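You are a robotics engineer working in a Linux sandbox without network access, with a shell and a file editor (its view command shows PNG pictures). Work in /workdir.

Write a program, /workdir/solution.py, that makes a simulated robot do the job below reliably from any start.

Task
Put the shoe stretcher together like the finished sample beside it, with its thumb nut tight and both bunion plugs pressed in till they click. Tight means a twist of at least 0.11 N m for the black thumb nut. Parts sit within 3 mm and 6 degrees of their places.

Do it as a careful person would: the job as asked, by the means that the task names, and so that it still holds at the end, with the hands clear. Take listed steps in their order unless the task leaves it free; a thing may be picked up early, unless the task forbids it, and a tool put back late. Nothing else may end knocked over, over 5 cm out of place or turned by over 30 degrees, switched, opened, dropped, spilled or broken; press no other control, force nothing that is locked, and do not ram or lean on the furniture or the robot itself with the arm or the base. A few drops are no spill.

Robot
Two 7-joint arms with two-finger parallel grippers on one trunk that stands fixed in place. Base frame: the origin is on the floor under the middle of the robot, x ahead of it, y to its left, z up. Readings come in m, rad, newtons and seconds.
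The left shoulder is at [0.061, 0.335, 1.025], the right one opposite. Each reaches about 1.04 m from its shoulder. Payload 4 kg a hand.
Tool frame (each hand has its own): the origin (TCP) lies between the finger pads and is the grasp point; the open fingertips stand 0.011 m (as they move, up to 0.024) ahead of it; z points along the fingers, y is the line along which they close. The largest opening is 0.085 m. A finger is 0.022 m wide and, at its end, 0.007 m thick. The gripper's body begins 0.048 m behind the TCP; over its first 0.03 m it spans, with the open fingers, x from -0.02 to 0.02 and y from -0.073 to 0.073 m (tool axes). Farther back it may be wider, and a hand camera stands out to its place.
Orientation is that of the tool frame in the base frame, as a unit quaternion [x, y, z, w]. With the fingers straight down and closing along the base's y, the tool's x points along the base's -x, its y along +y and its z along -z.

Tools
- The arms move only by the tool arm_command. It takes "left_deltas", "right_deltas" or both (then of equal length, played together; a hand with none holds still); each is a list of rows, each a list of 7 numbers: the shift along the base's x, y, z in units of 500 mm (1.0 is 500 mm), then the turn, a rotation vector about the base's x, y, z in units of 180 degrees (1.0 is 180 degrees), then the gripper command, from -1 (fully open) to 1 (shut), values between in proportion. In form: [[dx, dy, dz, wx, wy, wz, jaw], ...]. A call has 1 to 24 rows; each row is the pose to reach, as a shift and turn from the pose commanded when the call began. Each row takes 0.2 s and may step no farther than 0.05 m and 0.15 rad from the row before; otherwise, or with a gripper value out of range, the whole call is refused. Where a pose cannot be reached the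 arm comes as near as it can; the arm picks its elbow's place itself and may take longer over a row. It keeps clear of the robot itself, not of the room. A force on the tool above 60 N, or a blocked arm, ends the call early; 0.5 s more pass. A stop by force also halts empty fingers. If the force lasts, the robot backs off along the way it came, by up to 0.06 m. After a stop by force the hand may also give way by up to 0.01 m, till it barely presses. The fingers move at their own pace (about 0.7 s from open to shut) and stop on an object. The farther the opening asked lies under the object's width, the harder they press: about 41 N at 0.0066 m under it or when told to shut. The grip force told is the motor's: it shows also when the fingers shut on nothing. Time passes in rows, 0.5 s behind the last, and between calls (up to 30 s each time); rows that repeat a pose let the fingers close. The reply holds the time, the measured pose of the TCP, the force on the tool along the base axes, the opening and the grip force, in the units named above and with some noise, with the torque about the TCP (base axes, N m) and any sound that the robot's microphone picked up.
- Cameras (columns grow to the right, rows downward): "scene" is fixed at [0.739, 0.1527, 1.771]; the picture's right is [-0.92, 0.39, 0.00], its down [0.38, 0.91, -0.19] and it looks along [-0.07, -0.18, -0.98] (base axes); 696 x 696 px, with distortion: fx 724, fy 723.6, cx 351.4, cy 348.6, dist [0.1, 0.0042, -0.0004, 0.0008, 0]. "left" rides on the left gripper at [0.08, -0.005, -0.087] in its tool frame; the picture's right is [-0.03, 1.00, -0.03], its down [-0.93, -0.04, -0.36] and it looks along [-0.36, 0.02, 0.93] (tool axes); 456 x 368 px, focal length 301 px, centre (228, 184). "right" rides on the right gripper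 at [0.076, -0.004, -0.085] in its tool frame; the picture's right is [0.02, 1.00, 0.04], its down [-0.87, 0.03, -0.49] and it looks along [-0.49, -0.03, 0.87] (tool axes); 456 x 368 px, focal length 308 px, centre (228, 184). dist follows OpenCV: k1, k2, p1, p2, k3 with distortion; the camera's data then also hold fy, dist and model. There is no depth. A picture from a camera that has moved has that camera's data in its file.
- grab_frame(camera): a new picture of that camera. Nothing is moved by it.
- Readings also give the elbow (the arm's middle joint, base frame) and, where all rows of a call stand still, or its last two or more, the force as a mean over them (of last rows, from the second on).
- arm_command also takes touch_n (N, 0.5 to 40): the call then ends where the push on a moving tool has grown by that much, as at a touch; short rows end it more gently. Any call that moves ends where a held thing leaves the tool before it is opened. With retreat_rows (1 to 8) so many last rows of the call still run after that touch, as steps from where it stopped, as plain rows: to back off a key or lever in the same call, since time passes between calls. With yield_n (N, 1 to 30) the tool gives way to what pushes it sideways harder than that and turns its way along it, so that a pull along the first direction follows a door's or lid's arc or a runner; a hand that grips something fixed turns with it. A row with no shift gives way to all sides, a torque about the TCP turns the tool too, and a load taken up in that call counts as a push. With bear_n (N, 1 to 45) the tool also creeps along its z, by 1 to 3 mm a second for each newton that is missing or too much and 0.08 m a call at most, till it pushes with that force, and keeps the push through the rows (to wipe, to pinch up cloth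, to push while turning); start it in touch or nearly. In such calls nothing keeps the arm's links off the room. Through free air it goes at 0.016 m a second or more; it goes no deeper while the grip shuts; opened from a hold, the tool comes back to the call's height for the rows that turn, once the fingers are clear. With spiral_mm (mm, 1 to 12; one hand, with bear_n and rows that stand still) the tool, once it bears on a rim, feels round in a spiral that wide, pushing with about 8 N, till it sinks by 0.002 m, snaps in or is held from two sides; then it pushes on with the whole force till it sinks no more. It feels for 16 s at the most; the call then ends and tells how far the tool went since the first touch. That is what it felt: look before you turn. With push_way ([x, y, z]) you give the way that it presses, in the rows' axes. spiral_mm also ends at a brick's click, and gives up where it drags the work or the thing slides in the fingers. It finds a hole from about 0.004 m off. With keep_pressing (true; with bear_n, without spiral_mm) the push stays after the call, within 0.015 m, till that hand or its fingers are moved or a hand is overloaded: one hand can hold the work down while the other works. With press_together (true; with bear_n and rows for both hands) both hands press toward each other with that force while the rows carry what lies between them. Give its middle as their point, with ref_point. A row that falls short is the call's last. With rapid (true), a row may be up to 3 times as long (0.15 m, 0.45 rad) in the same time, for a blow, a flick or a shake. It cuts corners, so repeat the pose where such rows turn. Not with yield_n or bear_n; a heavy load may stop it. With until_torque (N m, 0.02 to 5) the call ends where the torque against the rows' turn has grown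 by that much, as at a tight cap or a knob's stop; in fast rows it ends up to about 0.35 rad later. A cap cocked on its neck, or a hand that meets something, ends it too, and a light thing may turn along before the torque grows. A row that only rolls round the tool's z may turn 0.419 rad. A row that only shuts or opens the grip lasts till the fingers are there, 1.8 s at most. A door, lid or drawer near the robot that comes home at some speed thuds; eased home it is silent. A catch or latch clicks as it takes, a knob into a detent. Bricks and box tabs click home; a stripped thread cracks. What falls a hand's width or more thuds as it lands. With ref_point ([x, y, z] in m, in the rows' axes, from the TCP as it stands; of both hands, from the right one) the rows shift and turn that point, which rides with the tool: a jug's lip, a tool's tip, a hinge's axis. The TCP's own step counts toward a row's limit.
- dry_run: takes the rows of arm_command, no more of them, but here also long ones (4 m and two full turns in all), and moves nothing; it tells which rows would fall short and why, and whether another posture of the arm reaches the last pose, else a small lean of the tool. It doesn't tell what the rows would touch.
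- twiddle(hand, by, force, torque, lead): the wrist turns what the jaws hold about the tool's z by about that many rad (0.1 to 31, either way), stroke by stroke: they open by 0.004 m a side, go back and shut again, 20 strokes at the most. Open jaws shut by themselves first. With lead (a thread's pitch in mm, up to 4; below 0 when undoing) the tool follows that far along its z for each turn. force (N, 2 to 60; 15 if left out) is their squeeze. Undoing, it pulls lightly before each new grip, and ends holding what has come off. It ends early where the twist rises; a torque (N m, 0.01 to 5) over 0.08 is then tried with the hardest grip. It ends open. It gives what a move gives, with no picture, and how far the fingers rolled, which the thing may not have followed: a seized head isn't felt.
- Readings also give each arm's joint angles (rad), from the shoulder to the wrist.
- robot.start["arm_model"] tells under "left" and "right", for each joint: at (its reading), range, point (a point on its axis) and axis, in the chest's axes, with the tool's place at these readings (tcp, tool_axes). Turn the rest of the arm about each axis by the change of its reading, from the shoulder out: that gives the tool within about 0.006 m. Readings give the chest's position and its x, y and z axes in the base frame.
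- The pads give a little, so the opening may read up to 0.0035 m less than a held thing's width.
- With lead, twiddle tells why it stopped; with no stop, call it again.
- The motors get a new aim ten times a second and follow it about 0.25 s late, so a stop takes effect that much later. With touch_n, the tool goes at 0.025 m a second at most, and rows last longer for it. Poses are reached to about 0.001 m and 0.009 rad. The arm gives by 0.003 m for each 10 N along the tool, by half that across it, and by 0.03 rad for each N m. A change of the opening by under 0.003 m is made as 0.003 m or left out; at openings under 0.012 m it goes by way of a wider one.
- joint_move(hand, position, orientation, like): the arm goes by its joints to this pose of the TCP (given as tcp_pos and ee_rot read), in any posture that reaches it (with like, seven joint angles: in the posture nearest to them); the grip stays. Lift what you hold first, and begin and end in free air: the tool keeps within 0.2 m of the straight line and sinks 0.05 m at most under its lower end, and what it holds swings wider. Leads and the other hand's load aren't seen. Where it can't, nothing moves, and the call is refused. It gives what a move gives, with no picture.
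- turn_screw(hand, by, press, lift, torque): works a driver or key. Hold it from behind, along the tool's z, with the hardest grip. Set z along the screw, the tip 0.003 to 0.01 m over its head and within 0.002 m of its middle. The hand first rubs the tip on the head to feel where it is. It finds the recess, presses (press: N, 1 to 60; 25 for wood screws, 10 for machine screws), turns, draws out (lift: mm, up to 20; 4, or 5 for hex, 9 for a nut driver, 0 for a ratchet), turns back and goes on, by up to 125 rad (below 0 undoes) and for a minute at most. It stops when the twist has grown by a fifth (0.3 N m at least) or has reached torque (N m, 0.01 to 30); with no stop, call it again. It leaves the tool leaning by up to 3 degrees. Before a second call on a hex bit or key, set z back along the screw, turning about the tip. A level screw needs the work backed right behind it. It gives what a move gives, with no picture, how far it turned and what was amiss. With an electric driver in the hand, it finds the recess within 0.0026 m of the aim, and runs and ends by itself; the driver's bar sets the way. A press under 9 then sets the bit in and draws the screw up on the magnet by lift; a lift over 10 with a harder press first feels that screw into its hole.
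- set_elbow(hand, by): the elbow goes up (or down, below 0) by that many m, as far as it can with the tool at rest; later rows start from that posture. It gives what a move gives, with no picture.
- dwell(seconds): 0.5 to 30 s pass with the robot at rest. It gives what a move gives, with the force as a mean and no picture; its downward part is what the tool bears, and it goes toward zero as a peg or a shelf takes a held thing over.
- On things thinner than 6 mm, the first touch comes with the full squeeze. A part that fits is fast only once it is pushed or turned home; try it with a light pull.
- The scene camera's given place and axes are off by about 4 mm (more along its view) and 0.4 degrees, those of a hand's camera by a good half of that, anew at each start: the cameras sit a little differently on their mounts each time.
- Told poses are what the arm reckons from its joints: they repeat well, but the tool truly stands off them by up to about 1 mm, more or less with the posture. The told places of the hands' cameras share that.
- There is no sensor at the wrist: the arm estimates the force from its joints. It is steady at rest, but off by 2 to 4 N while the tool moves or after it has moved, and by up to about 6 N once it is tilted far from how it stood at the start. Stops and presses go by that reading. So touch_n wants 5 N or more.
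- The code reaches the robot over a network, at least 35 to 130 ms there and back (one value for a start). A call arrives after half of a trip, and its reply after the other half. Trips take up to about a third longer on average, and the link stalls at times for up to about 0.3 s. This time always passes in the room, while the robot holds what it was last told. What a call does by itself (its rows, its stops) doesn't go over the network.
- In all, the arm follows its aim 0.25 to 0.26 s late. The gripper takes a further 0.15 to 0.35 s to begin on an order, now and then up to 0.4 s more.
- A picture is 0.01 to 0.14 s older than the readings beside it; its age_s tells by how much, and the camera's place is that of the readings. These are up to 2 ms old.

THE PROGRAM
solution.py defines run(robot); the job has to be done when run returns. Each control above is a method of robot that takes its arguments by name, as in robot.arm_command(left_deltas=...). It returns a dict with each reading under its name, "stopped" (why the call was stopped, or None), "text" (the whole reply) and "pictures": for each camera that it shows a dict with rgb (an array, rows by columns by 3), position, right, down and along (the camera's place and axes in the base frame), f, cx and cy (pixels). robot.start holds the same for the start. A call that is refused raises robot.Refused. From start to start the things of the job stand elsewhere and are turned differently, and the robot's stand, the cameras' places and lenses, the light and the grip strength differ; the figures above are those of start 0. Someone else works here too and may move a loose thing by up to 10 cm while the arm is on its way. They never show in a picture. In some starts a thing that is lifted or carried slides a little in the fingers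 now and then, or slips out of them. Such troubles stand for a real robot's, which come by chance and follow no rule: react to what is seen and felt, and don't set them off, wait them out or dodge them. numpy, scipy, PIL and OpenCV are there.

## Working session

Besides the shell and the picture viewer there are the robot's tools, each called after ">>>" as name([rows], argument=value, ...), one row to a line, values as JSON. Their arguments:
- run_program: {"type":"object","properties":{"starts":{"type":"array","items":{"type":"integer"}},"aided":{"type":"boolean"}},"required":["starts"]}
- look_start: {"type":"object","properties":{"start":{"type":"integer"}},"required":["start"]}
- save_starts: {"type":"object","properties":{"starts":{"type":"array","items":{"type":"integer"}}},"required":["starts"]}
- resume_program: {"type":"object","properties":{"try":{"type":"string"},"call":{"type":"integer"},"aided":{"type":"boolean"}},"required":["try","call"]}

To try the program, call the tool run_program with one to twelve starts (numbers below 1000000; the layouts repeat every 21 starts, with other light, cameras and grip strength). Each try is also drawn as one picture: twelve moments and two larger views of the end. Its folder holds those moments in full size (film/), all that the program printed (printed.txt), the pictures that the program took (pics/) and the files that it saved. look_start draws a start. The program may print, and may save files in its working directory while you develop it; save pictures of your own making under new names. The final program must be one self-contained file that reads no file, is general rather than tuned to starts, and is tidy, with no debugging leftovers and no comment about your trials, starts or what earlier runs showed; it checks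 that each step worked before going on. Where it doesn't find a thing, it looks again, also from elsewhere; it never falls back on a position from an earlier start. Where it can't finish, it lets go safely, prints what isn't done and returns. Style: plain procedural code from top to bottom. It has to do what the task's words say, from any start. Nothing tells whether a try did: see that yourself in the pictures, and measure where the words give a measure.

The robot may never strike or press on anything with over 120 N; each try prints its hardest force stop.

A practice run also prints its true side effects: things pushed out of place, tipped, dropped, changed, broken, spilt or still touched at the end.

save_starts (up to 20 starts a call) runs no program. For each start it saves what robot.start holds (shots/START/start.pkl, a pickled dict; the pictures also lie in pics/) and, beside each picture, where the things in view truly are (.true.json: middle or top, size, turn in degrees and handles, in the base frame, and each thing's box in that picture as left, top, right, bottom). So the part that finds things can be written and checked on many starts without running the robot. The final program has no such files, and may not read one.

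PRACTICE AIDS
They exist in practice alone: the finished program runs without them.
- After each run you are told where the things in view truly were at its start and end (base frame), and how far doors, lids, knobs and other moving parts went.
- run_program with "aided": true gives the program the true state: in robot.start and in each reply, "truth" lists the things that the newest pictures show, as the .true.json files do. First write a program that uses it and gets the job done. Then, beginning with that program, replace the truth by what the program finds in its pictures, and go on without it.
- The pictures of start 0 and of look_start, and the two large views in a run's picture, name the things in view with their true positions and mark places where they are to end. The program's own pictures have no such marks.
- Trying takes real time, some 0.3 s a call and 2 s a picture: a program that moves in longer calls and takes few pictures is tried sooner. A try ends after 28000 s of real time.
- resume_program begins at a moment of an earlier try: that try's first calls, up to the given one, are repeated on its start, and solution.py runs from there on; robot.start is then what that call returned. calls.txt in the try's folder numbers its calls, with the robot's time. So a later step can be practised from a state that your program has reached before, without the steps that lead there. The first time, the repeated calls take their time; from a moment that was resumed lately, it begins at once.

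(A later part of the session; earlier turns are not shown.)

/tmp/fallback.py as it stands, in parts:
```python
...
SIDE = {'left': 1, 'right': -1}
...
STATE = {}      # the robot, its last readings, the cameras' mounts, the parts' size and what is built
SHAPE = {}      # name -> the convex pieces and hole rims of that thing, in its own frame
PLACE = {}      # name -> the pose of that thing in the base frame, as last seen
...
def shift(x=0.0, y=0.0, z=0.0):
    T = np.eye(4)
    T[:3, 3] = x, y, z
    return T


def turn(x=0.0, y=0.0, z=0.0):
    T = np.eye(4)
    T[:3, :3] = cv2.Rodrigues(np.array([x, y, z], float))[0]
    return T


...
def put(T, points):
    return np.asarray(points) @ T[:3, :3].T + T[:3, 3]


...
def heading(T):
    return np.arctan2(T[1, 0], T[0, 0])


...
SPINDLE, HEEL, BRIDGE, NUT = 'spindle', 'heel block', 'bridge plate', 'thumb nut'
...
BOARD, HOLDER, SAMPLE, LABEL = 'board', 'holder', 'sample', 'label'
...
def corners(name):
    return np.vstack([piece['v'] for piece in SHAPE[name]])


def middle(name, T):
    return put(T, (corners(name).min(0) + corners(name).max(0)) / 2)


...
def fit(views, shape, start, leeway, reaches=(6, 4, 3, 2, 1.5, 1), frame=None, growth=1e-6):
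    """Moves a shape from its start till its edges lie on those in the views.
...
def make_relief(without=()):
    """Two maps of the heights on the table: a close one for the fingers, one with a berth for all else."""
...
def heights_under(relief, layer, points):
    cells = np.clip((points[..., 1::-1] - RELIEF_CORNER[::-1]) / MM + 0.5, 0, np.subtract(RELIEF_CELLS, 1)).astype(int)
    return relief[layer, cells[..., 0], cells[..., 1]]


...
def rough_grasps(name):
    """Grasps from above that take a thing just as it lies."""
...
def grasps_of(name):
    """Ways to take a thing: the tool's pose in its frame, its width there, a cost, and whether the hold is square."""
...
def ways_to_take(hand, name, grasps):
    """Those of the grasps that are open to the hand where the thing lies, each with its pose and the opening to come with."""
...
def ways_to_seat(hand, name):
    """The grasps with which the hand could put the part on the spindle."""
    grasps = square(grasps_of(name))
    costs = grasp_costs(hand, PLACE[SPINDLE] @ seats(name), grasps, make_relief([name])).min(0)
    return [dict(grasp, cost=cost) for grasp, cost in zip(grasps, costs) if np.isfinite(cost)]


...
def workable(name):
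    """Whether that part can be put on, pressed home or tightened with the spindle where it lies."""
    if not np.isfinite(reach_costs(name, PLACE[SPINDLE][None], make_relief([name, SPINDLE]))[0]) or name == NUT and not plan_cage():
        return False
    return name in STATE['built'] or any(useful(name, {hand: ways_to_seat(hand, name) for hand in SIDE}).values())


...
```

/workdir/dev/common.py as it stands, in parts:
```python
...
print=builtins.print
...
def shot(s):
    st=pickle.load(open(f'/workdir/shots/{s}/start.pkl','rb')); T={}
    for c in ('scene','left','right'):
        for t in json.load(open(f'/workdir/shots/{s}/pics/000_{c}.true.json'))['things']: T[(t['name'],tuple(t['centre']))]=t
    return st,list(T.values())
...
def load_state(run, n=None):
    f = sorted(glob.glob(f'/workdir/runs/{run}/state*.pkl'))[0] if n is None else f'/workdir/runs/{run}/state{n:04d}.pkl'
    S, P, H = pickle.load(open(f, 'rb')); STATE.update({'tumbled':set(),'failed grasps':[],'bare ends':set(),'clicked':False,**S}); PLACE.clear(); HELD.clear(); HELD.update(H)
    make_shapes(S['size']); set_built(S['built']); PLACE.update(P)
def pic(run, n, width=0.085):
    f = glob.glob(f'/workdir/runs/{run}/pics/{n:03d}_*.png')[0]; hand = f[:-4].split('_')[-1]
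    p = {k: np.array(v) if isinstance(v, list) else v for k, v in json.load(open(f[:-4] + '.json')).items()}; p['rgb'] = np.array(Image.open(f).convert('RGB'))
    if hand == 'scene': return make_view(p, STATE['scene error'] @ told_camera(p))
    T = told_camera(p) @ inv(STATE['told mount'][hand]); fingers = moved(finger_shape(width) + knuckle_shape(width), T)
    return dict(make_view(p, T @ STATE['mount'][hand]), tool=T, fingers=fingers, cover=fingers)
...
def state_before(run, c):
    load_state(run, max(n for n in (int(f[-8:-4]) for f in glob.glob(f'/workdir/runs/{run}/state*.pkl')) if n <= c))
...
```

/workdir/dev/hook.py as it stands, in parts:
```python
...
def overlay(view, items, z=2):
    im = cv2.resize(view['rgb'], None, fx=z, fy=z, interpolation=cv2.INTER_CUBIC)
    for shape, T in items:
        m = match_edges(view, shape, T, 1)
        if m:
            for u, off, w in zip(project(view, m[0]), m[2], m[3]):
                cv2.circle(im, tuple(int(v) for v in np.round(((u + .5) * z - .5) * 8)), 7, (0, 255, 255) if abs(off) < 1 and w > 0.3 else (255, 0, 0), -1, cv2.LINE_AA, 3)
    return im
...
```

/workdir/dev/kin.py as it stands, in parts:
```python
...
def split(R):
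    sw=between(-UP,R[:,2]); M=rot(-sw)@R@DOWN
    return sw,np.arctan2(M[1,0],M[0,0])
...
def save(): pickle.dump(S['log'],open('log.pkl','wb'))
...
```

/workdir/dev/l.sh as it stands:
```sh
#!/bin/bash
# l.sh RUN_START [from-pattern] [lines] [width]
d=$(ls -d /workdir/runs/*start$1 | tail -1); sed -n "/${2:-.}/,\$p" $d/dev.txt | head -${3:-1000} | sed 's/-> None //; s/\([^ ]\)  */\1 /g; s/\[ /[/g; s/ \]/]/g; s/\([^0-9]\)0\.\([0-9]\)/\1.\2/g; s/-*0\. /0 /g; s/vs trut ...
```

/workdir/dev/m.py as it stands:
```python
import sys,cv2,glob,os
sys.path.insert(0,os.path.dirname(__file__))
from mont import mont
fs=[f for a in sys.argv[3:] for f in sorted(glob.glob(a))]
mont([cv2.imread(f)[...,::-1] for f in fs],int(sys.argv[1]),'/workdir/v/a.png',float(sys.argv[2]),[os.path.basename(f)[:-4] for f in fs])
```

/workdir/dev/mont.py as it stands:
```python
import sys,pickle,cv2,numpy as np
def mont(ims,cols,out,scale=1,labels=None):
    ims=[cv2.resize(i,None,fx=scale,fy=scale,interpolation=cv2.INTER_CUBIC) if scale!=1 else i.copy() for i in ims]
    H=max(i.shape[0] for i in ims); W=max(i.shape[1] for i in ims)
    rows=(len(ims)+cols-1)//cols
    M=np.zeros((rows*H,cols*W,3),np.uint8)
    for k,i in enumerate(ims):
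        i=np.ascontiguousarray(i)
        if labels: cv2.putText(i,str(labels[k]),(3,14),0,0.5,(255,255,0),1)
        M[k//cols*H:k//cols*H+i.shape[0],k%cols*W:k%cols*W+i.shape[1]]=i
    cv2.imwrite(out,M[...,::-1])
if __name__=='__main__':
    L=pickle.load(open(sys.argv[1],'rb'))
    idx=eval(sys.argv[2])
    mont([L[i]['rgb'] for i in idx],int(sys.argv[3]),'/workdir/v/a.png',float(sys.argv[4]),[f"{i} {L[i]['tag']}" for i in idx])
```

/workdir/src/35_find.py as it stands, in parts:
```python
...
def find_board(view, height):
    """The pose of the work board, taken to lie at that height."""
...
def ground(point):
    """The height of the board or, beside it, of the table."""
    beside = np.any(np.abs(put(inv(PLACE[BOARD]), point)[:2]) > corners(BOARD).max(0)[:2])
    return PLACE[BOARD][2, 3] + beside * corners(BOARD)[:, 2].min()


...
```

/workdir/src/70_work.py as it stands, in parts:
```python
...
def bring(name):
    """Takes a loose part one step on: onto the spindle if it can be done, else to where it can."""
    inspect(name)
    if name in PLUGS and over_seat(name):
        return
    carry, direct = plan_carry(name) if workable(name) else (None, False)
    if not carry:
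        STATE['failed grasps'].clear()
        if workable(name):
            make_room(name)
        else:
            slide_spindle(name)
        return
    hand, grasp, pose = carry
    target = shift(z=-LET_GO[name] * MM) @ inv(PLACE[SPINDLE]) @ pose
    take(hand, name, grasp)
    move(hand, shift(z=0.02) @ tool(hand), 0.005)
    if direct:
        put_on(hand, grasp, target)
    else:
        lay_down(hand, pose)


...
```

View /workdir/v/a.png

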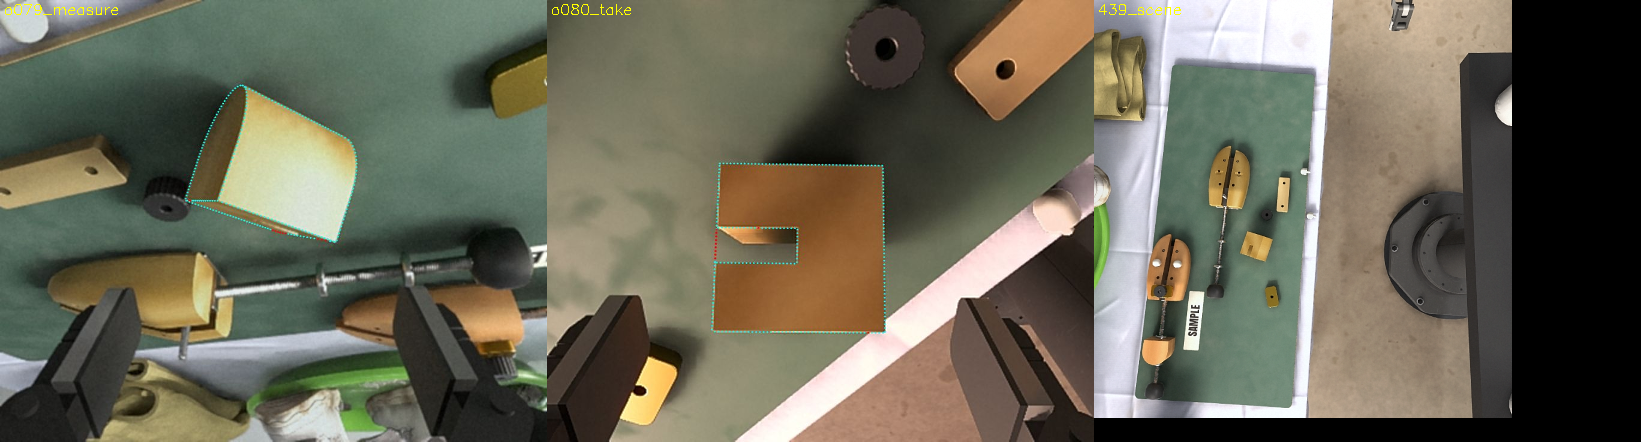

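```bash
cd /workdir && sed -n '/^def resting/,/^def search/p' src/35_find.py | head -60; cat dev/mc.py
```

```text
def resting(name, T):
    """The thing, turned as in T, with its middle over the origin and its lowest point on z = 0."""
    T = at(T, np.zeros(3))
    v = put(T, corners(name))
    return shift(*-(v.min(0) + v.max(0))[:2] / 2, -v[:, 2].min()) @ T


def may_have_rolled(name):
    return name in STATE['tumbled'] and name in PLUGS + (NUT,)


def ways_to_lie(name):
    """Turns of a thing that its bare outline does not tell apart."""
    if name in PLUGS:
        return [turn(), turn(y=PI)] + [turn(z=a) @ turn(y=PI / 2) for a in np.arange(8) * PI / 4]
    standing = [turn(z=a) @ turn(y=PI / 2) for a in np.arange(6) * PI / 6 if name in STATE['tumbled']]
    if name == NUT:
        return [turn()] + [turn(z=a) @ turn(y=0.7) for a in np.arange(6) * PI / 3] + standing
    if name == BRIDGE:
        return [turn()] + standing + [T @ turn(z=PI / 2) for T in standing]
    count = 8 if name == HEEL else 2 if name in TOES else 1
    return [turn(z=a) for a in np.arange(count) * 2 * PI / count]


def ways_to_tumble(name):
    """Turns that come near any way in which a fallen thing may lie."""
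    steps, few = np.arange(-3, 9) * PI / 6, np.array([-1, 0, 1])
    headings, pitches, rolls = ((np.r_[0.14 * few, PI + 0.14 * few], 0.25 * few, steps) if name in TOES else
                                (steps, steps[:7], steps) if name == HEEL else
                                (steps[:6], steps[:7], 0.5 * few) if name == BRIDGE else
                                (steps, steps[3:7] if name == NUT else steps[3:10], [0]))
    return [turn(z=a) @ turn(y=b) @ turn(x=c) for a, b, c in itertools.product(headings, pitches, rolls)]


def likeness(view, name, others):
    """How much each pixel looks like the thing's material (0 to 1); what is known to be something else does not."""
    board = project(view, put(PLACE[BOARD], grid(0.35, 0.15, 0.01)))
    taken = np.zeros(view['rgb'].shape[:2], np.float32)
    for piece in others + view['cover']:
        paint(taken, project(view, piece['v']))
    taken = cv2.dilate(taken, np.ones((3, 3)))
    bare = in_picture(view, board) & (read_pixels(taken, board) == 0)
    if bare.sum() < 20:
        return 0 * taken
    tint = view['tint'] - np.median(read_pixels(view['tint'], board)[bare], 0)
    materials = {material for part in [name] + STATE['built'] * (name == SPINDLE) for material in MATERIALS[part]}
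    inside = [np.minimum(tint - low, high - tint) / [0.08, 0.1, 0.3] + 0.5 for low, high in materials]
    like = np.clip(inside, 0, 1).prod(3).max(0)
    if name in PLUGS:
        distance = (view['T'][2, 3] - PLACE[BOARD][2, 3]) / max(-view['T'][2, 2], 0.5)
        disc = cv2.getStructuringElement(cv2.MORPH_ELLIPSE, (int(0.021 * view['f'] / distance) | 1,) * 2)
        cream = tint[..., 2] - 2 * tint[..., 1] + 2 * np.minimum(tint[..., 0], 0.26)
        like *= np.clip(cv2.morphologyEx((cream * like).astype(np.float32), cv2.MORPH_TOPHAT, disc) / 0.2 - 0.4, 0, 1)
    return (like * (1 - taken)).astype(np.float32)


def template(shape, sight, half, cell):
    """Weights that ask for the shape's silhouette to be filled and for a band round it to be empty."""
    inside = np.zeros((2 * half + 1,) * 2, np.float32)
    for piece in shape:
exec(open('/workdir/dev/common.py').read())
runs=sorted(f.split('/')[-1] for f in glob.glob('/workdir/runs/03[01]_*'))
def displace(name,rng):
    relief=make_relief([name])
    for _ in range(200):
        a=rng.uniform(0,2*PI); d=rng.uniform(0.03,0.1); m=middle(name,PLACE[name])
        T=shift(d*np.cos(a),d*np.sin(a))@shift(*m)@turn(z=rng.uniform(-0.3,0.3))@shift(*-m)@PLACE[name]
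        if name in PLUGS or tilt(T)>0.1:
            T=shift(*middle(name,T)[:2],0)@turn(z=rng.uniform(0,6.3))@resting(name,usual_face(name))
        T=shift(z=ground(middle(name,T))-put(T,corners(name))[:,2].min())@T
        pts=np.vstack([np.linspace(a,b,int(norm(b-a)/(3*MM))+2) for p in SHAPE[name] for a,b in zip(p['a'],p['b'])])
        pts=put(T,pts)
        if not on_board(middle(name,T)[None],0.02 if name==SPINDLE or name in BLOCKS else -0.03): continue
        if heights_under(np.array([cv2.dilate(relief[0],np.ones((7,7)))]),0,pts).max()<ground(middle(name,T))+1.5*MM:
            PLACE[name]=T; return True
LOG=[]; CUR={}
def take(hand,name,grasp): CUR['n']=name; CUR['T']=PLACE.pop(name); HELD.clear(); HELD[hand]=name,np.eye(4); CUR['sq']=grasp['square']
def lay_down(hand,pose): PLACE[CUR['n']]=pose; HELD.clear(); LOG.append('U' if CUR['n']==SPINDLE else 'A' if CUR['n']!=CUR['step'] else 'L' if CUR['sq'] else 'R')
def put_on(*a): set_built(STATE['built']+[CUR['n']]); HELD.clear(); LOG.append('.')
def play(hand,poses,**k): PLACE[SPINDLE]=poses[-1]; LOG.append('S')
def let_go(h): HELD.clear()
def move(*a): pass
def tool(h): return CUR['T']
def inspect(name):
    T=PLACE[name]
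    if name in PLUGS or name == NUT: PLACE[name] = shift(*T[:3, 3]) @ turn(z=np.arctan2(T[1, 2], T[0, 2])) @ turn(y=tilt(T))
def sim_step(name,log):
    CUR['step']=name; LOG.clear()
    try:
        for it in range(8):
            bring(name)
            if name in STATE['built']: return None
        return 'loop'
    except Trouble as e: return str(e)
    finally: log+=LOG
def outline(name,T): return put(T,np.vstack([np.linspace(a,b,int(norm(b-a)/(3*MM))+2) for p in SHAPE[name] for a,b in zip(p['a'],p['b'])]))
def drop(name,rng):
    """Somewhere on the way to the seat, and on till it touches something."""
    relief=make_relief([name]); a,b=middle(name,PLACE[name]),(PLACE[SPINDLE]@seat(name))[:3,3]
    for _ in range(400):
        p=b+rng.normal(0,0.035,3) if seed>=10000 else a+rng.uniform()*(b-a)+rng.normal(0,0.02,3); d=turn(z=rng.uniform(0,6.3))[:3,0]
        face=usual_face(name) if rng.uniform()<0.75 or name not in BLOCKS else turn(x=PI/2*(TOES[name][0] if name in TOES else 1))
        yaw=heading(PLACE[name])+rng.normal(0,0.4) if rng.uniform()<0.5 else rng.uniform(0,6.3); last=None
        for k in range(20):
            T=shift(*(p+k*MM*d)[:2],ground(p))@turn(z=yaw)@resting(name,face); pts=outline(name,T)
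            if np.max(heights_under(relief,0,pts)-pts[:,2])>1.2*MM: break
            last=T
        if last is not None and k<19: PLACE[name]=last; return True
def setup(seed):
    rng=np.random.default_rng(seed); run=runs[seed%len(runs)]; load_state(run); STATE['bare ends']|={-1}
    seen={};taken=set()
    for l in open(f'/workdir/runs/{run}/dev.txt'):
        m=re.match(r'\s*measure\(([a-z ]+)\) -> \(\[(.*?)\] r\[(.*?)\]',l)
        if m and m[1] not in taken and m[1] in (NUT,BRIDGE,HEEL,*PLUGS): seen[m[1]]=shift(*np.array(m[2].split(),float)*MM)@turn(*np.radians(np.array(m[3].split(),float)))
        m=re.match(r'\s*take\(\w+, ([a-z ]+)',l)
        if m: taken.add(m[1])
    for k,T in seen.items():
        if apart(T,PLACE.get(k,T))<0.03: PLACE[k]=T
    if seed>=10000: return rng,run,[BRIDGE,NUT,*PLUGS][rng.integers(4)]
    return rng,run,[SPINDLE,SPINDLE,SPINDLE,*SEAT,'long toe block','short toe block'][rng.integers(12)]
if sys.argv[0].endswith('mc.py'):
  for seed in eval(sys.argv[1]):
    rng,run,thing=setup(seed); log=[]; t=time.time(); res=None
    if not set(SEAT)<=set(PLACE): continue
    for name in SEAT:
        if thing==SPINDLE and not STATE['built']: displace(thing,rng)
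        if name==thing: log.append('d'*bool(drop(name,rng)))
        res=sim_step(name,log)
        if res:
            os.makedirs(f'/workdir/runs/mc{seed}',exist_ok=True); pickle.dump((dict(STATE),dict(PLACE),{}),open(f'/workdir/runs/mc{seed}/state0000.pkl','wb')); break
    print(seed,run,thing,''.join(log),'FAIL '+name+' '+res if res else 'ok',round(time.time()-t),flush=True)
```

```bash
cd /workdir && dev/l.sh 900028 "fit_part(second plug) #633" 90 250 | grep -v "note_missing() -> .$\|inspect\|fit_part ->\|clear_h" | awk '/measure/{m=$0;next} {if(m){print m;m=""};print}' | cut -c1-170 | head -42;  dev/l.sh 900001 "fit_part(thumb nut) #405" 14 200
```

```text
fit_part(second plug) #633 t=1290.6
  measure(second plug) -> ([508.6 -68.5 719.1] r[56.9 76.3 -57.1], .6242, 1) share .62 moved [2.5 0 0.] r[.1 -.1 .5] o109
 plan_stopover(second plug, [508.6 -68.5 719.1] r[57. 76.2 -57.1], [508.6 -68.5 719.1] r[57. 76.2 -57.1]) -> (left, G<[-18.3 0 3.] r[80.3 61.6 80.1] c2.1 o39>, [586.5 15.
 take(left, second plug, G<[-18.3 0 3.] r[80.3 61.6 80.1] c2.1 o39>) #647 t=1317.5
 take -> RAISED share .48 moved [.3 -1.8 -.5] r[-.1 0 0.] o110
second plug: the second plug has been moved
fit_part(second plug) #664 t=1356.5
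  measure(second plug) -> ([508.6 -68.4 719.2] r[59.6 73.7 -53.3], .7396, 1) share .74 moved [2.5 -.1 0.] r[-.1 0 1.6] o117
 plan_stopover(second plug, [508.6 -68.4 719.2] r[57. 76.5 -56.8], [508.6 -68.4 719.2] r[57. 76.5 -56.8]) -> (right, G<[-18.3 0 2.9] r[80 61.4 80.3] c2.1 o39>, [590.2 -13
 take(right, second plug, G<[-18.3 0 2.9] r[80 61.4 80.3] c2.1 o39>) #683 t=1385.4
 take -> RAISED share .50 moved [-.1 -1.2 -.2] r[0 0 -0.] o118
second plug: the second plug has been moved
fit_part(second plug) #696 t=1417.7
  measure(second plug) -> ([508.8 -68.4 718.9] r[56.3 76.9 -57.1], .752, 1) share .75 moved [-2.5 0 0.] r[0 0 0.] o125
 plan_stopover(second plug, [508.8 -68.4 718.9] r[56.6 76.5 -56.6], [508.8 -68.4 718.9] r[56.6 76.5 -56.6]) -> (right, G<[-18.3 0 2.9] r[80.2 61.5 80.2] c2.1 o39>, [590.2
 take(right, second plug, G<[-18.3 0 2.9] r[80.2 61.5 80.2] c2.1 o39>) #715 t=1445.8
 take -> RAISED share .50 moved [-.2 -1.5 -.4] r[0 0 0.] o126
second plug: the second plug has been moved
fit_part(second plug) #728 t=1477.5
  measure(second plug) -> ([508.8 -68.4 719.1] r[56.6 76.7 -57.2], .7535, 1) share .75 moved [0 -.6 .1] r[-13.1 -.1 -.5] o133
 plan_stopover(second plug, [508.8 -68.4 719.1] r[56.9 76.4 -56.8], [508.8 -68.4 719.1] r[56.9 76.4 -56.8]) -> (right, G<[-18.3 0 2.9] r[80.1 61.5 80.2] c2.1 o39>, [590.2
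 take(right, second plug, G<[-18.3 0 2.9] r[80.1 61.5 80.2] c2.1 o39>) #747 t=1505.8
 take -> RAISED share .49 moved [.1 -1.4 -.2] r[0 0 -0.] o134
second plug: the second plug has been moved
fit_part(second plug) #760 t=1538.1
  measure(second plug) -> ([508.2 -68.1 719.5] r[56.3 76.8 -57.7], .7454, 1) share .75 moved [0 -.7 .1] r[-13. -.3 -.7] o141
 plan_stopover(second plug, [508.2 -68.1 719.5] r[56.9 76.2 -57.], [508.2 -68.1 719.5] r[56.9 76.2 -57.]) -> (right, G<[-18.4 -5.3 .3] r[90.8 52.4 90.7] c3.1 o38>, [590.2
 take(right, second plug, G<[-18.4 -5.3 .3] r[90.8 52.4 90.7] c3.1 o38>) #779 t=1566.5
 take -> RAISED share .49 moved [.3 -.7 .1] r[-.2 0 0.] o142
second plug: the second plug has been moved
fit_part(thumb nut) #405 t=665.1
 forget_moved() -sample
 note_missing() -> . +sample [912. 310.]
 inspect(thumb nut) #408 t=676.0
  measure(thumb nut) -> ([609.9 235.3 726.3] r[-6.6 41.4 -17.6], .5406, 1) share .54 moved [5.3 -.4 -.5] r[-15.4 -.9 -.4] o070
  measure(thumb nut) -> ([613.5 236. 714.8] r[0 0 -81.4], .7241, 1) share .76 moved [-3.2 9.2 -13.3] r[-1.9 .5 1.2] o071
  measure(thumb nut) -> ([613.5 236. 714.8] r[0 0 -92.4], .7269, 1) share .78 moved [0 -.1 -.3] r[-2.6 0 .9] o072
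 inspect -> .
fit_part -> RAISED
thumb nut: the thumb nut cannot be taken where it lies
clear_hands() #419 t=691.2
fit_part(thumb nut) #421 t=701.8
 note_missing() -> .
 inspect(spindle) #422 t=701.8
```

```bash
cd /workdir && python3 dev/m.py 3 0.6 runs/054_start900028/o117_*.jpg runs/054_start900028/o118_*.jpg runs/054_start900028/o110_*.jpg runs/054_start900001/o072_*.jpg $(ls runs/054_start900001/pics/*scene*.png | tail -1)
```

```text
(no output)
```

View /workdir/v/a.png

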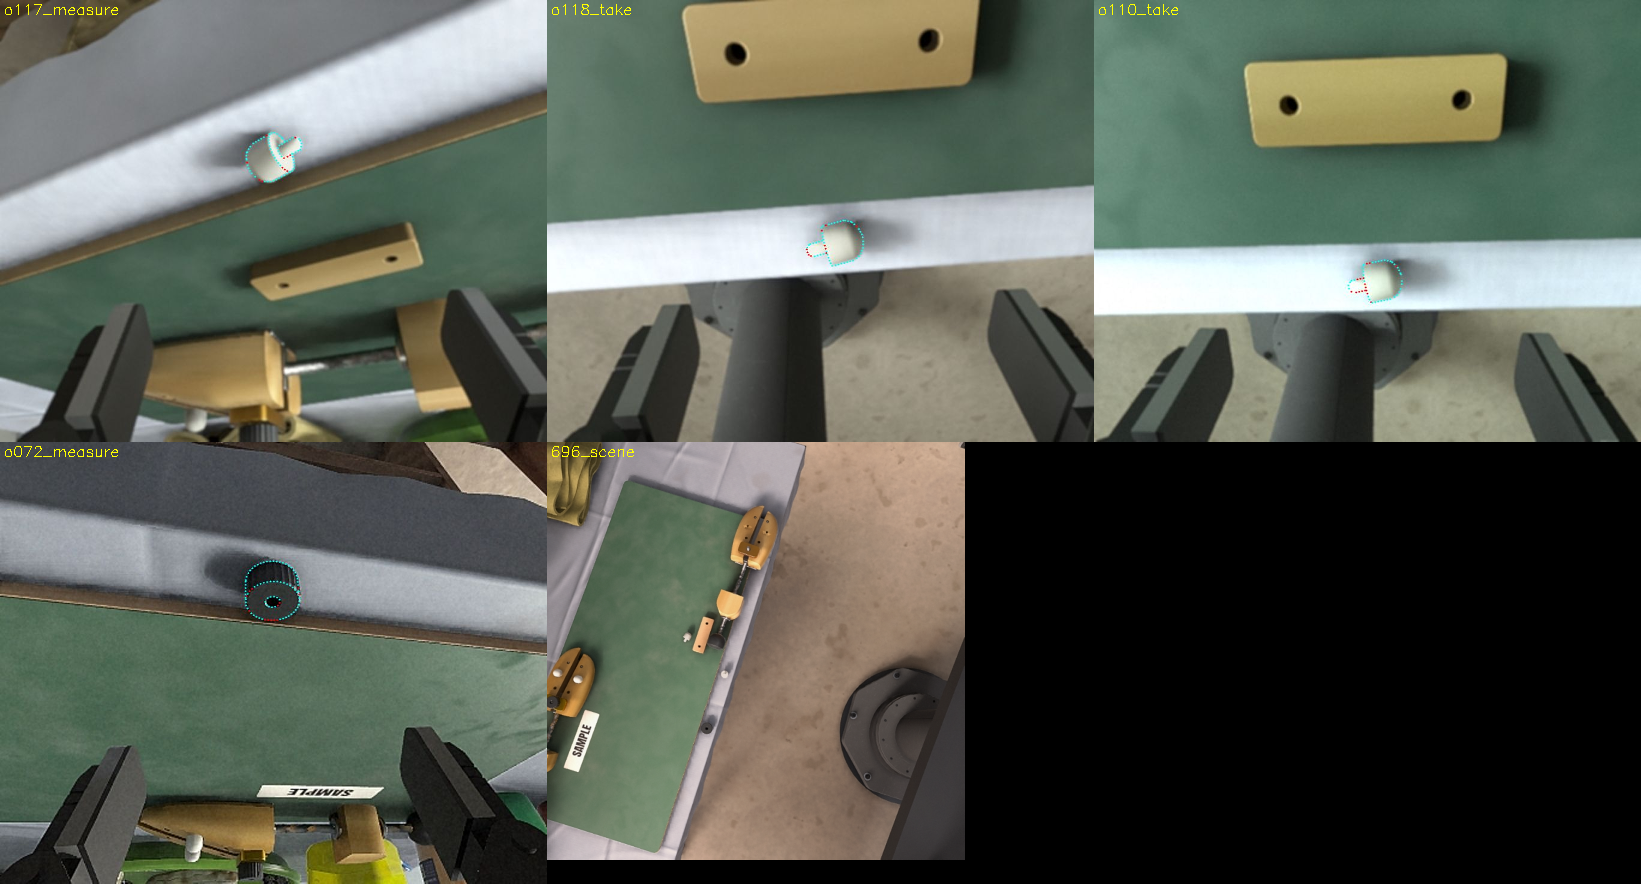

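```bash
cd /workdir && cat > /tmp/t1.py <<'P'
exec(open('/workdir/dev/common.py').read())
state_before('054_start900001',421)
print({k:np.round(v[:3,3]*1000) for k,v in PLACE.items()}, STATE['size'])
print('nut in board', put(inv(PLACE[BOARD]),PLACE[NUT][:3,3]), corners(BOARD).max(0))
print('spindle in board', put(inv(PLACE[BOARD]),PLACE[SPINDLE][:3,3]))
print('workable',workable(NUT))
for h in SIDE:
    print(h,len(ways_to_seat(h,NUT)),len(ways_to_take(h,NUT,grasps_of(NUT))),len(ways_to_take(h,NUT,rough_grasps(NUT))))
r=make_relief([NUT]); print(heights_under(r,0,middle(NUT,PLACE[NUT])), ground(middle(NUT,PLACE[NUT])), PLACE[BOARD][2,3])
P
python3 /tmp/t1.py; grep -n "def ground" -A6 src/35_find.py; dev/l.sh 900028 "fit_part(second plug) #856" 90 250 | grep -v "note_missing() -> .$\|inspect\|fit_part ->\|clear_h" | cut -c1-150 | head -30
```

```text
{'board': array([773., 145., 729.]), 'spindle': array([ 685., -148.,  728.]), 'label': array([840., 363., 729.]), 'holder': array([703.,  54., 729.]), 'thumb nut': array([614., 236., 715.]), 'first plug': array([623., 116., 742.]), 'second plug': array([727.,  79., 736.]), 'sample': array([915., 310., 729.])} 1.0007373893401084
nut in board [-0.1084 -0.1484 -0.0138] [0.3718 0.1671 0.    ]
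spindle in board [ 0.2811 -0.1213 -0.0007]
workable True
left 14 0 0
right 16 0 0
0.7285424 0.7285423874151967 0.7285423874151967
71:def ground(point):
72-    """The height of the board or, beside it, of the table."""
73-    beside = np.any(np.abs(put(inv(PLACE[BOARD]), point)[:2]) > corners(BOARD).max(0)[:2])
74-    return PLACE[BOARD][2, 3] + beside * corners(BOARD)[:, 2].min()
75-
76-
77-def resting(name, T):
fit_part(second plug) #856 t=1716.9
  measure(spindle) -> ([677.2 -148.6 724.5] r[.2 -.2 -90.4], .7156, 1) share .72 moved [.2 .1 .1] r[0 0 0.] o158
  measure(spindle) -> ([677.2 -148.6 724.5] r[.2 -.2 -90.4], .7162, 1) share .72 moved [0 0 -0.] r[0 0 0.] o159
  measure(spindle) -> ([677.2 -148.6 724.5] r[.2 -.2 -90.4], .7178, 1) share .72 moved [0 .7 -0.] r[0 0 .8] o160
  measure(second plug) -> ([508.4 -68.1 719.5] r[56. 77.2 -57.2], .6123, 1) share .61 moved [-.7 -.7 -.5] r[-.2 .1 -1.] o161
  measure(second plug) -> ([508.4 -68.1 719.5] r[55.9 77.2 -57.3], .6124, 1) share .61 moved [0 0 -0.] r[-.1 -.1 -.1] o162
  measure(second plug) -> ([508.4 -68.1 719.6] r[58.6 74.5 -53.9], .6101, 1) share .61 moved [1.7 1.2 1.] r[-.3 -.1 -.5] o163
  measure(second plug) -> ([508.4 -68.1 719.5] r[58. 75. -54.5], .6163, 1) share .62 moved [.1 .7 -2.4] r[-.1 0 -.9] o164
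second plug: the second plug is not where it seemed to be
fit_part(second plug) #877 t=1757.5
second plug: the second plug is nowhere to be seen
fit_part(second plug) #916 t=1832.3
  measure(spindle) -> ([675. -148.4 723.7] r[.2 -.2 -90.9], .7322, 1) share .73 moved [-.2 -2.2 -.8] r[0 0 -.5] o165
  measure(spindle) -> ([674.9 -148.4 723.7] r[0 0 -90.9], .7431, 1) share .74 moved [-.1 0 .8] r[0 0 -0.] o166
  measure(spindle) -> ([674.9 -148.4 723.7] r[0 0 -90.9], .7451, 1) share .75 moved [-2.5 0 -0.] r[0 0 0.] o167
  measure(second plug) -> ([509.6 -76.7 718.9] r[-75.5 58.3 81.], .3728, 1) share .37 moved [.3 .6 1.6] r[-4.9 -4.9 -.9] o168
  measure(second plug) -> ([509.6 -76.7 719.] r[-75.9 56.8 80.9], .3729, 1) share .37 moved [0 -.1 0.] r[-.7 -.5 -1.] o169
  measure(second plug) -> ([509.8 -76.7 719.2] r[-75.6 57.6 81.8], .3775, 1) share .38 moved [7.7 4.3 0.] r[0 .1 -1.1] o170
  measure(second plug) -> ([507.3 -68.4 719.2] r[58. 76. -56.6], .4997, 1) share .50 moved [.2 -1.5 -2.5] r[-13.1 .4 .7] o171
  measure(second plug) -> ([507.2 -68.4 719.2] r[57.7 75.9 -55.3], .5113, 1) share .51 moved [.1 -.1 0.] r[-1. 0 .8] o172
second plug: the second plug is not where it seemed to be
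fit_part(second plug) #996 t=1984.1
  measure(spindle) -> ([675.3 -148.7 724.1] r[0 0 -90.8], .7355, 1) share .74 moved [.3 .4 .4] r[0 0 0.] o173
  measure(spindle) -> ([675.3 -148.7 724.1] r[0 0 -90.8], .7372, 1) share .74 moved [-.1 -.1 1.2] r[0 0 -0.] o174
  measure(spindle) -> ([675.3 -148.7 724.1] r[0 0 -90.9], .7388, 1) share .74 moved [0 0 2.5] r[0 0 -0.] o175
  measure(second plug) -> ([685.7 -127.2 728.3] r[-69.2 67.7 70.6], .2001, 1) share .20 moved [2.3 2.6 -1.7] r[-1.9 -1.3 -.1] o176
```

```bash
cd /workdir && sed -n 1,70p src/35_find.py; cat > /tmp/t1.py <<'P'
exec(open('/workdir/dev/common.py').read())
for f in sorted(glob.glob('/workdir/runs/054_start900001/state*.pkl'))[:9]:
    load_state('054_start900001',int(f[-8:-4])); print(f[-8:-4],np.round(PLACE[BOARD][:3,3]*1000,1),np.degrees(heading(PLACE[BOARD])).round(2))
print([(t['name'],t['centre'],t.get('size'),t.get('turn_deg')) for t in shot(900001)[1] if 'board' in t['name'] or 'mat' in t['name']])
load_state('054_start900001'); ns=sorted(int(f.split('/')[-1][:3]) for f in glob.glob('/workdir/runs/054_start900001/pics/*scene.png')); print(ns[:5])
v=pic('054_start900001',ns[2]); import inspect as I; print(I.signature(overlay))
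P
python3 /tmp/t1.py
```

```text
# ---------------------------------------------------------------- finding things in pictures

# The ranges of a material's tint, less the tint of the board.
WOOD = (0.30, -0.60, -0.35), (0.80, -0.02, 1.30)
GLARING_WOOD = (0.10, -0.50, 0.50), (0.40, 0.00, 1.50)          # a camera pales wood that is too bright for it
BRASS = (0.28, -2.00, -0.60), (0.80, -0.45, 0.90)
MIRRORING_BRASS = (0.08, -2.00, -1.40), (0.45, -0.70, 0.00)     # upright brass shows the green of the board
BLACK = (0.10, 0.02, -1.60), (0.32, 0.30, 0.10)
STEEL = (0.12, 0.00, -1.60), (0.31, 0.24, 0.70)
WHITE = (0.10, -0.05, 0.35), (0.34, 0.22, 2.00)
MATERIALS = {SAMPLE: [WOOD, GLARING_WOOD, BRASS, STEEL], LABEL: [WHITE, STEEL], SPINDLE: [STEEL],
             **dict.fromkeys(BLOCKS + (HOLDER,), [WOOD, GLARING_WOOD]), BRIDGE: [BRASS, MIRRORING_BRASS], NUT: [BLACK],
             **dict.fromkeys(PLUGS, [WHITE])}


def grid(half_x, half_y, cell):
    x, y = np.meshgrid(np.arange(-half_x, half_x, cell), np.arange(-half_y, half_y, cell))
    return np.dstack([x, y, 0 * x])


def on_level(eye, points, z):
    """Where the lines of sight through the points meet that height."""
    return eye + (points - eye) * (z - eye[2]) / (points - eye)[..., 2:]


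def paint(image, pixels):
    hull = cv2.convexHull(np.clip(pixels * 16, -1e6, 1e6).round().astype(np.int32))
    cv2.fillConvexPoly(image, hull, 1.0, shift=4)


def like_colour(tint, colour):
    off = tint - colour
    return (norm(off[..., :2], axis=-1) < 0.08) & (np.abs(off[..., 2]) < 0.5)


def plain_patches(tint, seen):
    """The largest patch of each of the commonest colours."""
    rest = seen.copy()
    for _ in range(6):
        if rest.sum() < 2000:
            return
        some = tint[rest][::rest.sum() // 500]
        patch = rest & like_colour(tint, some[like_colour(some, some[:, None]).sum(1).argmax()])
        rest &= ~patch
        for _ in range(2):
            patch = seen & like_colour(tint, np.median(tint[patch], 0)) if patch.any() else patch
            patch = cv2.morphologyEx(patch.astype(np.uint8), cv2.MORPH_OPEN, np.ones((3, 3)))
            labels = cv2.connectedComponents(cv2.morphologyEx(patch, cv2.MORPH_CLOSE, np.ones((7, 7))))[1]
            patch = labels == 1 + np.argmax(np.bincount(labels.ravel(), minlength=2)[1:])
        if patch.sum() > 2000:
            yield patch


def find_board(view, height):
    """The pose of the work board, taken to lie at that height."""
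    points, starts = grid(0.4, 0.8, 4 * MM) + [0.75, 0, height], []
    pixels = project(view, points)
    for patch in plain_patches(cv2.blur(read_pixels(view['tint'], pixels), (3, 3)), in_picture(view, pixels)):
        box = cv2.boxPoints(cv2.minAreaRect(points[patch][:, :2].astype(np.float32)))
        along = max(box[1] - box[0], box[2] - box[1], key=norm)
        rough = shift(*box.mean(0), height) @ turn(z=np.arctan2(along[1], along[0]) % PI - PI)
        unseen = corners(BOARD)[:, 0].max() - norm(along) / 2
        starts += [rough @ shift(x) for x in np.linspace(-1, 1, 15) * (abs(unseen) + 0.012)]
    if starts:
        T, share, _ = best_fit([view], SHAPE[BOARD], starts, [0.02, 0.02, 0, 0, 0, 0.05], growth=0.02)
        if share > 0.4:
            return T
    raise Trouble('the board is not to be seen')


0022 [772.3 147.1 728.5] -83.41
0056 [772.3 147.1 728.5] -83.41
0124 [772.3 147.1 728.5] -83.41
0145 [772.3 147.1 728.5] -83.41
0186 [772.3 147.1 728.5] -83.41
0259 [772.3 147.1 728.5] -83.41
0337 [773.4 145.4 728.5] -83.39
0405 [773.4 145.4 728.5] -83.39
0421 [773.4 145.4 728.5] -83.39
[('stretcher work board', [0.81, 0.152, 0.724], [0.751, 0.337, 0.021], None)]
[0, 10, 11, 25, 26]
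(view, items, z=2)
```

```bash
cd /workdir && cat src/30_fit.py; ls dev /tmp/*.py
```

```text
# ---------------------------------------------------------------- fitting shapes to pictures

COLOUR_AXES = np.array([[1 / 3, 1 / 3, 1 / 3], [1.6, -1.6, 0], [0.5, 0.5, -1]], np.float32).T


def told_camera(picture):
    T = shift(*picture['position'])
    T[:3, :3] = Rotation.from_matrix(np.array([picture['right'], picture['down'], picture['along']]).T).as_matrix()
    return T


def make_view(picture, T):
    """A picture with its camera's pose and the shapes that are known to be in the way.

    light is linear; tint is logarithmic: red less green, blue less green, and brightness.
    """
    rgb = picture['rgb'].astype(np.float32)
    red, green, blue = cv2.split(np.log(cv2.GaussianBlur(rgb, (0, 0), 0.9) + 8))
    return dict(picture, T=T, light=cv2.GaussianBlur((rgb / 255) ** 2.2, (0, 0), 0.6), cover=[],
                tint=np.dstack([red - green, blue - green, (red + green + blue) / 3]))


def project(view, points):
    c = (np.asarray(points) - view['T'][:3, 3]) @ view['T'][:3, :3]
    depth = np.maximum(c[..., 2], 1e-3)
    x, y = c[..., 0] / depth, c[..., 1] / depth
    if view.get('dist') is not None:
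        k1, k2, p1, p2, k3 = view['dist']
        r = np.minimum(x * x + y * y, 1.0)
        gain = 1 + r * (k1 + r * (k2 + r * k3))
        x, y = x * gain + 2 * p1 * x * y + p2 * (r + 2 * x * x), y * gain + p1 * (r + 2 * y * y) + 2 * p2 * x * y
    return np.stack([view['f'] * x + view['cx'] - 0.5, view.get('fy', view['f']) * y + view['cy'] - 0.5], -1)


def in_picture(view, pixels, border=3):
    rows, columns = view['rgb'].shape[:2]
    return np.all((pixels > border) & (pixels < np.array([columns, rows]) - 1 - border), -1)


def read_pixels(image, pixels):
    pixels = pixels.astype(np.float32)
    return cv2.remap(image, pixels[..., 0], pixels[..., 1], cv2.INTER_LINEAR, borderMode=cv2.BORDER_REPLICATE)


def hidden(points, eye, shape, margin):
    """Which points the shape, grown by the margin, hides from the eye."""
    result = np.zeros(len(points), bool)
    rays = (points - eye) / norm(points - eye, axis=1, keepdims=True)
    for piece in shape:
        middle = piece['v'].mean(0)
        radius = norm(piece['v'] - middle, axis=1).max() + abs(margin)
        near = np.sum((middle - eye) ** 2) - (rays @ (middle - eye)) ** 2 < radius ** 2
        if 'planes' in piece and near.any():
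            planes = piece['planes']
            a = points[near] @ planes[:, :3].T + planes[:, 3] - margin
            b = planes[:, :3] @ eye + planes[:, 3] - margin
            t = a / (a - b + 1e-15)
            enters = np.where(a > 0, np.where(b > 0, 2, t), 0).max(1)
            result[near] |= enters < np.where((a <= 0) & (b > 0), t, 1).min(1)
    return result


def outline_points(shape, eye, gap):
    """Points along the edges of a shape that the eye sees, and the edges' directions."""
    points, ways = [np.zeros((0, 3))], [np.zeros((0, 3))]
    for piece in shape:
        sight = unit(eye - piece['v'].mean(0))
        if 'planes' in piece:
            front = np.sum(piece['normals'] * (eye - piece['a']), 2) > 0
            shown = (front[0] != front[1]) | (front[0] & piece['sharp'])
        else:
            shown = np.full(len(piece['a']), sight @ piece['facing'] > 0.35)
        if shown.any():
            start, way = piece['a'][shown], (piece['b'] - piece['a'])[shown]
            length = norm(np.cross(way, sight), axis=1) + 1e-9
            end = np.cumsum(length)
            along = np.arange(gap / 2, end[-1], gap)
            k = np.searchsorted(end, along)
            found = start[k] + way[k] * (1 - (end[k] - along) / length[k])[:, None]
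            others = [other for other in shape if other is not piece]
            seen = ~hidden(found, eye, others, -0.15 * MM if 'planes' in piece else -1.5 * MM)
            points.append(found[seen])
            ways.append(way[k][seen])
    return np.vstack(points), np.vstack(ways)


def nearest_edges(view, pixels, normals, reach):
    """How far along each normal the picture has an edge, and how clear that edge is (0 to 1)."""
    steps = np.arange(-2 * reach - 1, 2 * reach + 1.01, 0.5)
    lines = pixels[:, None] + normals[:, None] * steps[:, None]
    across = (normals[:, ::-1] * [-1, 1])[:, None]
    light = sum(read_pixels(view['light'], lines + k * across) for k in (-1.2, 0, 1.2)) / 3
    slope = norm((light[:, 2:] - light[:, :-2]) @ COLOUR_AXES, axis=2)
    steps, inner = steps[2:-2], slope[:, 1:-1]
    contrast = (inner / (light[:, 2:-2].mean(2) + 0.02)) ** 2 * (inner >= slope[:, :-2]) * (inner > slope[:, 2:])
    k = np.argmax(contrast / (contrast + 0.04) * np.exp(-0.5 * (steps / reach) ** 2), 1)
    row = np.arange(len(k))
    before, peak, after = slope[row, k], slope[row, k + 1], slope[row, k + 2]
    offset = steps[k] + 0.25 * np.clip((before - after) / (before - 2 * peak + after - 1e-9), -1, 1)
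    return offset, contrast[row, k] / (contrast[row, k] + 0.01)


def match_edges(view, shape, T, reach):
    """The shape's visible edge points, their normals in the picture, and the edges found near them."""
    eye = view['T'][:3, 3]
    points, ways = outline_points(shape, put(inv(T), eye), min(2.5 * apart(T, view['T']) / view['f'], 2 * MM))
    points = put(T, points)
    pixels = project(view, points)
    seen = in_picture(view, pixels) & ~hidden(points, eye, view['cover'], MM)
    if seen.sum() < 8:
        return None
    points, pixels = points[seen], pixels[seen]
    along = project(view, points + 1e-3 * ways[seen] @ T[:3, :3].T) - pixels
    normals = along[:, ::-1] * [1, -1] / (norm(along, axis=1, keepdims=True) + 1e-15)
    return (points, normals) + nearest_edges(view, pixels, normals, reach)


def fit(views, shape, start, leeway, reaches=(6, 4, 3, 2, 1.5, 1), frame=None, growth=1e-6):
    """Moves a shape from its start till its edges lie on those in the views.

    leeway: how far it is likely to be off along and about the axes of the frame (the base's axes at the
    shape's origin, if none is given); growth: how far its size is.
    Gives the pose, the share of its edges that the views bear out, the factor on its size, and how much speaks for it all.
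    """
    frame = shift(*start[:3, 3]) if frame is None else frame
    stiffness = 1 / (np.r_[leeway, growth] + 1e-7) ** 2
    x, share = np.zeros(7), 0.0
    for reach in reaches:
        change = pose_change(frame, x)
        nudges = [pose_change(frame, x + 1e-6 * axis) @ inv(change) for axis in np.eye(7)]
        rows = []
        for view in views:
            match = match_edges(view, shape, change @ start, reach)
            if match:
                points, normals, offset, clarity = match
                drift = project(view, np.array([put(nudge, points) for nudge in nudges])) - project(view, points)
                rows.append(np.c_[np.sum(drift * normals, 2).T / 1e-6, -offset, clarity])
        if not rows:
            return start, 0.0, 1.0, 0.0
        rows = np.vstack(rows)
        slopes, miss, clarity = rows[:, :7], rows[:, 7], rows[:, 8]
        for _ in range(3):
            weight = clarity / (1 + (miss / (0.4 * reach)) ** 2) / 4
            step = -np.linalg.solve(slopes.T @ (slopes * weight[:, None]) + np.diag(stiffness),
                                    slopes.T @ (weight * miss) + stiffness * x)
            x, miss = x + step, miss + slopes @ step
        share = np.mean(clarity * (np.abs(miss) < 1))
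    return pose_change(frame, np.r_[x[:6], 0]) @ start, share, 1 + x[6], share ** 2 * len(rows)


def best_fit(views, shape, starts, *arguments, **options):
    return max((fit(views, shape, start, *arguments, **options) for start in starts), key=lambda found: found[3])[:3]


def pose_change(frame, x):
    return frame @ shift(*x[:3]) @ turn(*x[3:6]) @ np.diag([1 + x[6]] * 3 + [1]) @ inv(frame)


/tmp/a.py
/tmp/b.py
/tmp/c.py
/tmp/cmp.py
/tmp/d.py
/tmp/e.py
/tmp/fallback.py
/tmp/stat.py
/tmp/t.py
/tmp/t1.py
/tmp/t10.py
/tmp/t11.py
/tmp/t12.py
/tmp/t2.py
/tmp/t3.py
/tmp/t4.py
/tmp/t5.py
/tmp/t6.py
/tmp/t7.py
/tmp/t8.py
/tmp/t9.py

dev:
askew.py
awkward.py
base0.py
cal.pkl
col.py
common.py
crowd.py
ed.py
exp1.py
exp2.py
exp3.py
exp4.py
exp5.py
exp6.py
exp7.py
expbase.py
fitfinger.py
fitfinger2.py
fx.pkl
g.py
holds.py
hook.py
kin.py
l.sh
lint.py
log.sh
m.py
mc.py
mcv.py
mont.py
nutfit.py
plugs.py
r1.py
r2.py
r3.py
r4.py
r5.py
r6.py
r7.py
r8.py
rect.py
res.py
s.sh
shapes.py
shapes2.py
shapes3.py
shares.py
slides.py
t1.py
t2.py
t3.py
t4.py
t4.sh
t5.py
t6.py
tails.py
trace.py
vis0.py
```

```bash
cd /workdir && cat > /tmp/t1.py <<'P'
exec(open('/workdir/dev/common.py').read())
run='054_start900001'
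load_state(run); STATE['scene error']=np.eye(4)
ims=[]
for n in (10,25):
    v=pic(run,n); T=find_board(v,0.7285); print(np.round(T[:3,3]*1000), np.degrees(heading(T)))
    good=shift(0.81,0.152,0.7285)@turn(z=heading(T))
    for s in (T,good):
        r=fit([v],SHAPE[BOARD],s,[0.02,0.02,0,0,0,0.05],growth=0.02); print('  ',np.round(r[0][:3,3]*1000),r[1:])
    ims.append(overlay(v,[(SHAPE[BOARD],T)],1))
Image.fromarray(np.hstack(ims)).save('/workdir/v/a.png')
P
python3 /tmp/t1.py
```

```text
[811. 142. 729.] -83.64883200335815
   [811. 142. 729.] (np.float64(0.7338635047496535), np.float64(1.0103353683397593), np.float64(672.6559988607024))
   [811. 142. 729.] (np.float64(0.7324486020363397), np.float64(1.0103327188325764), np.float64(670.0647123266103))
[811. 142. 729.] -83.65141193363957
   [811. 142. 729.] (np.float64(0.7290418444306115), np.float64(1.010364558497581), np.float64(663.8460116525541))
   [811. 142. 729.] (np.float64(0.7299775572453034), np.float64(1.010353481821914), np.float64(665.5511753681935))
```

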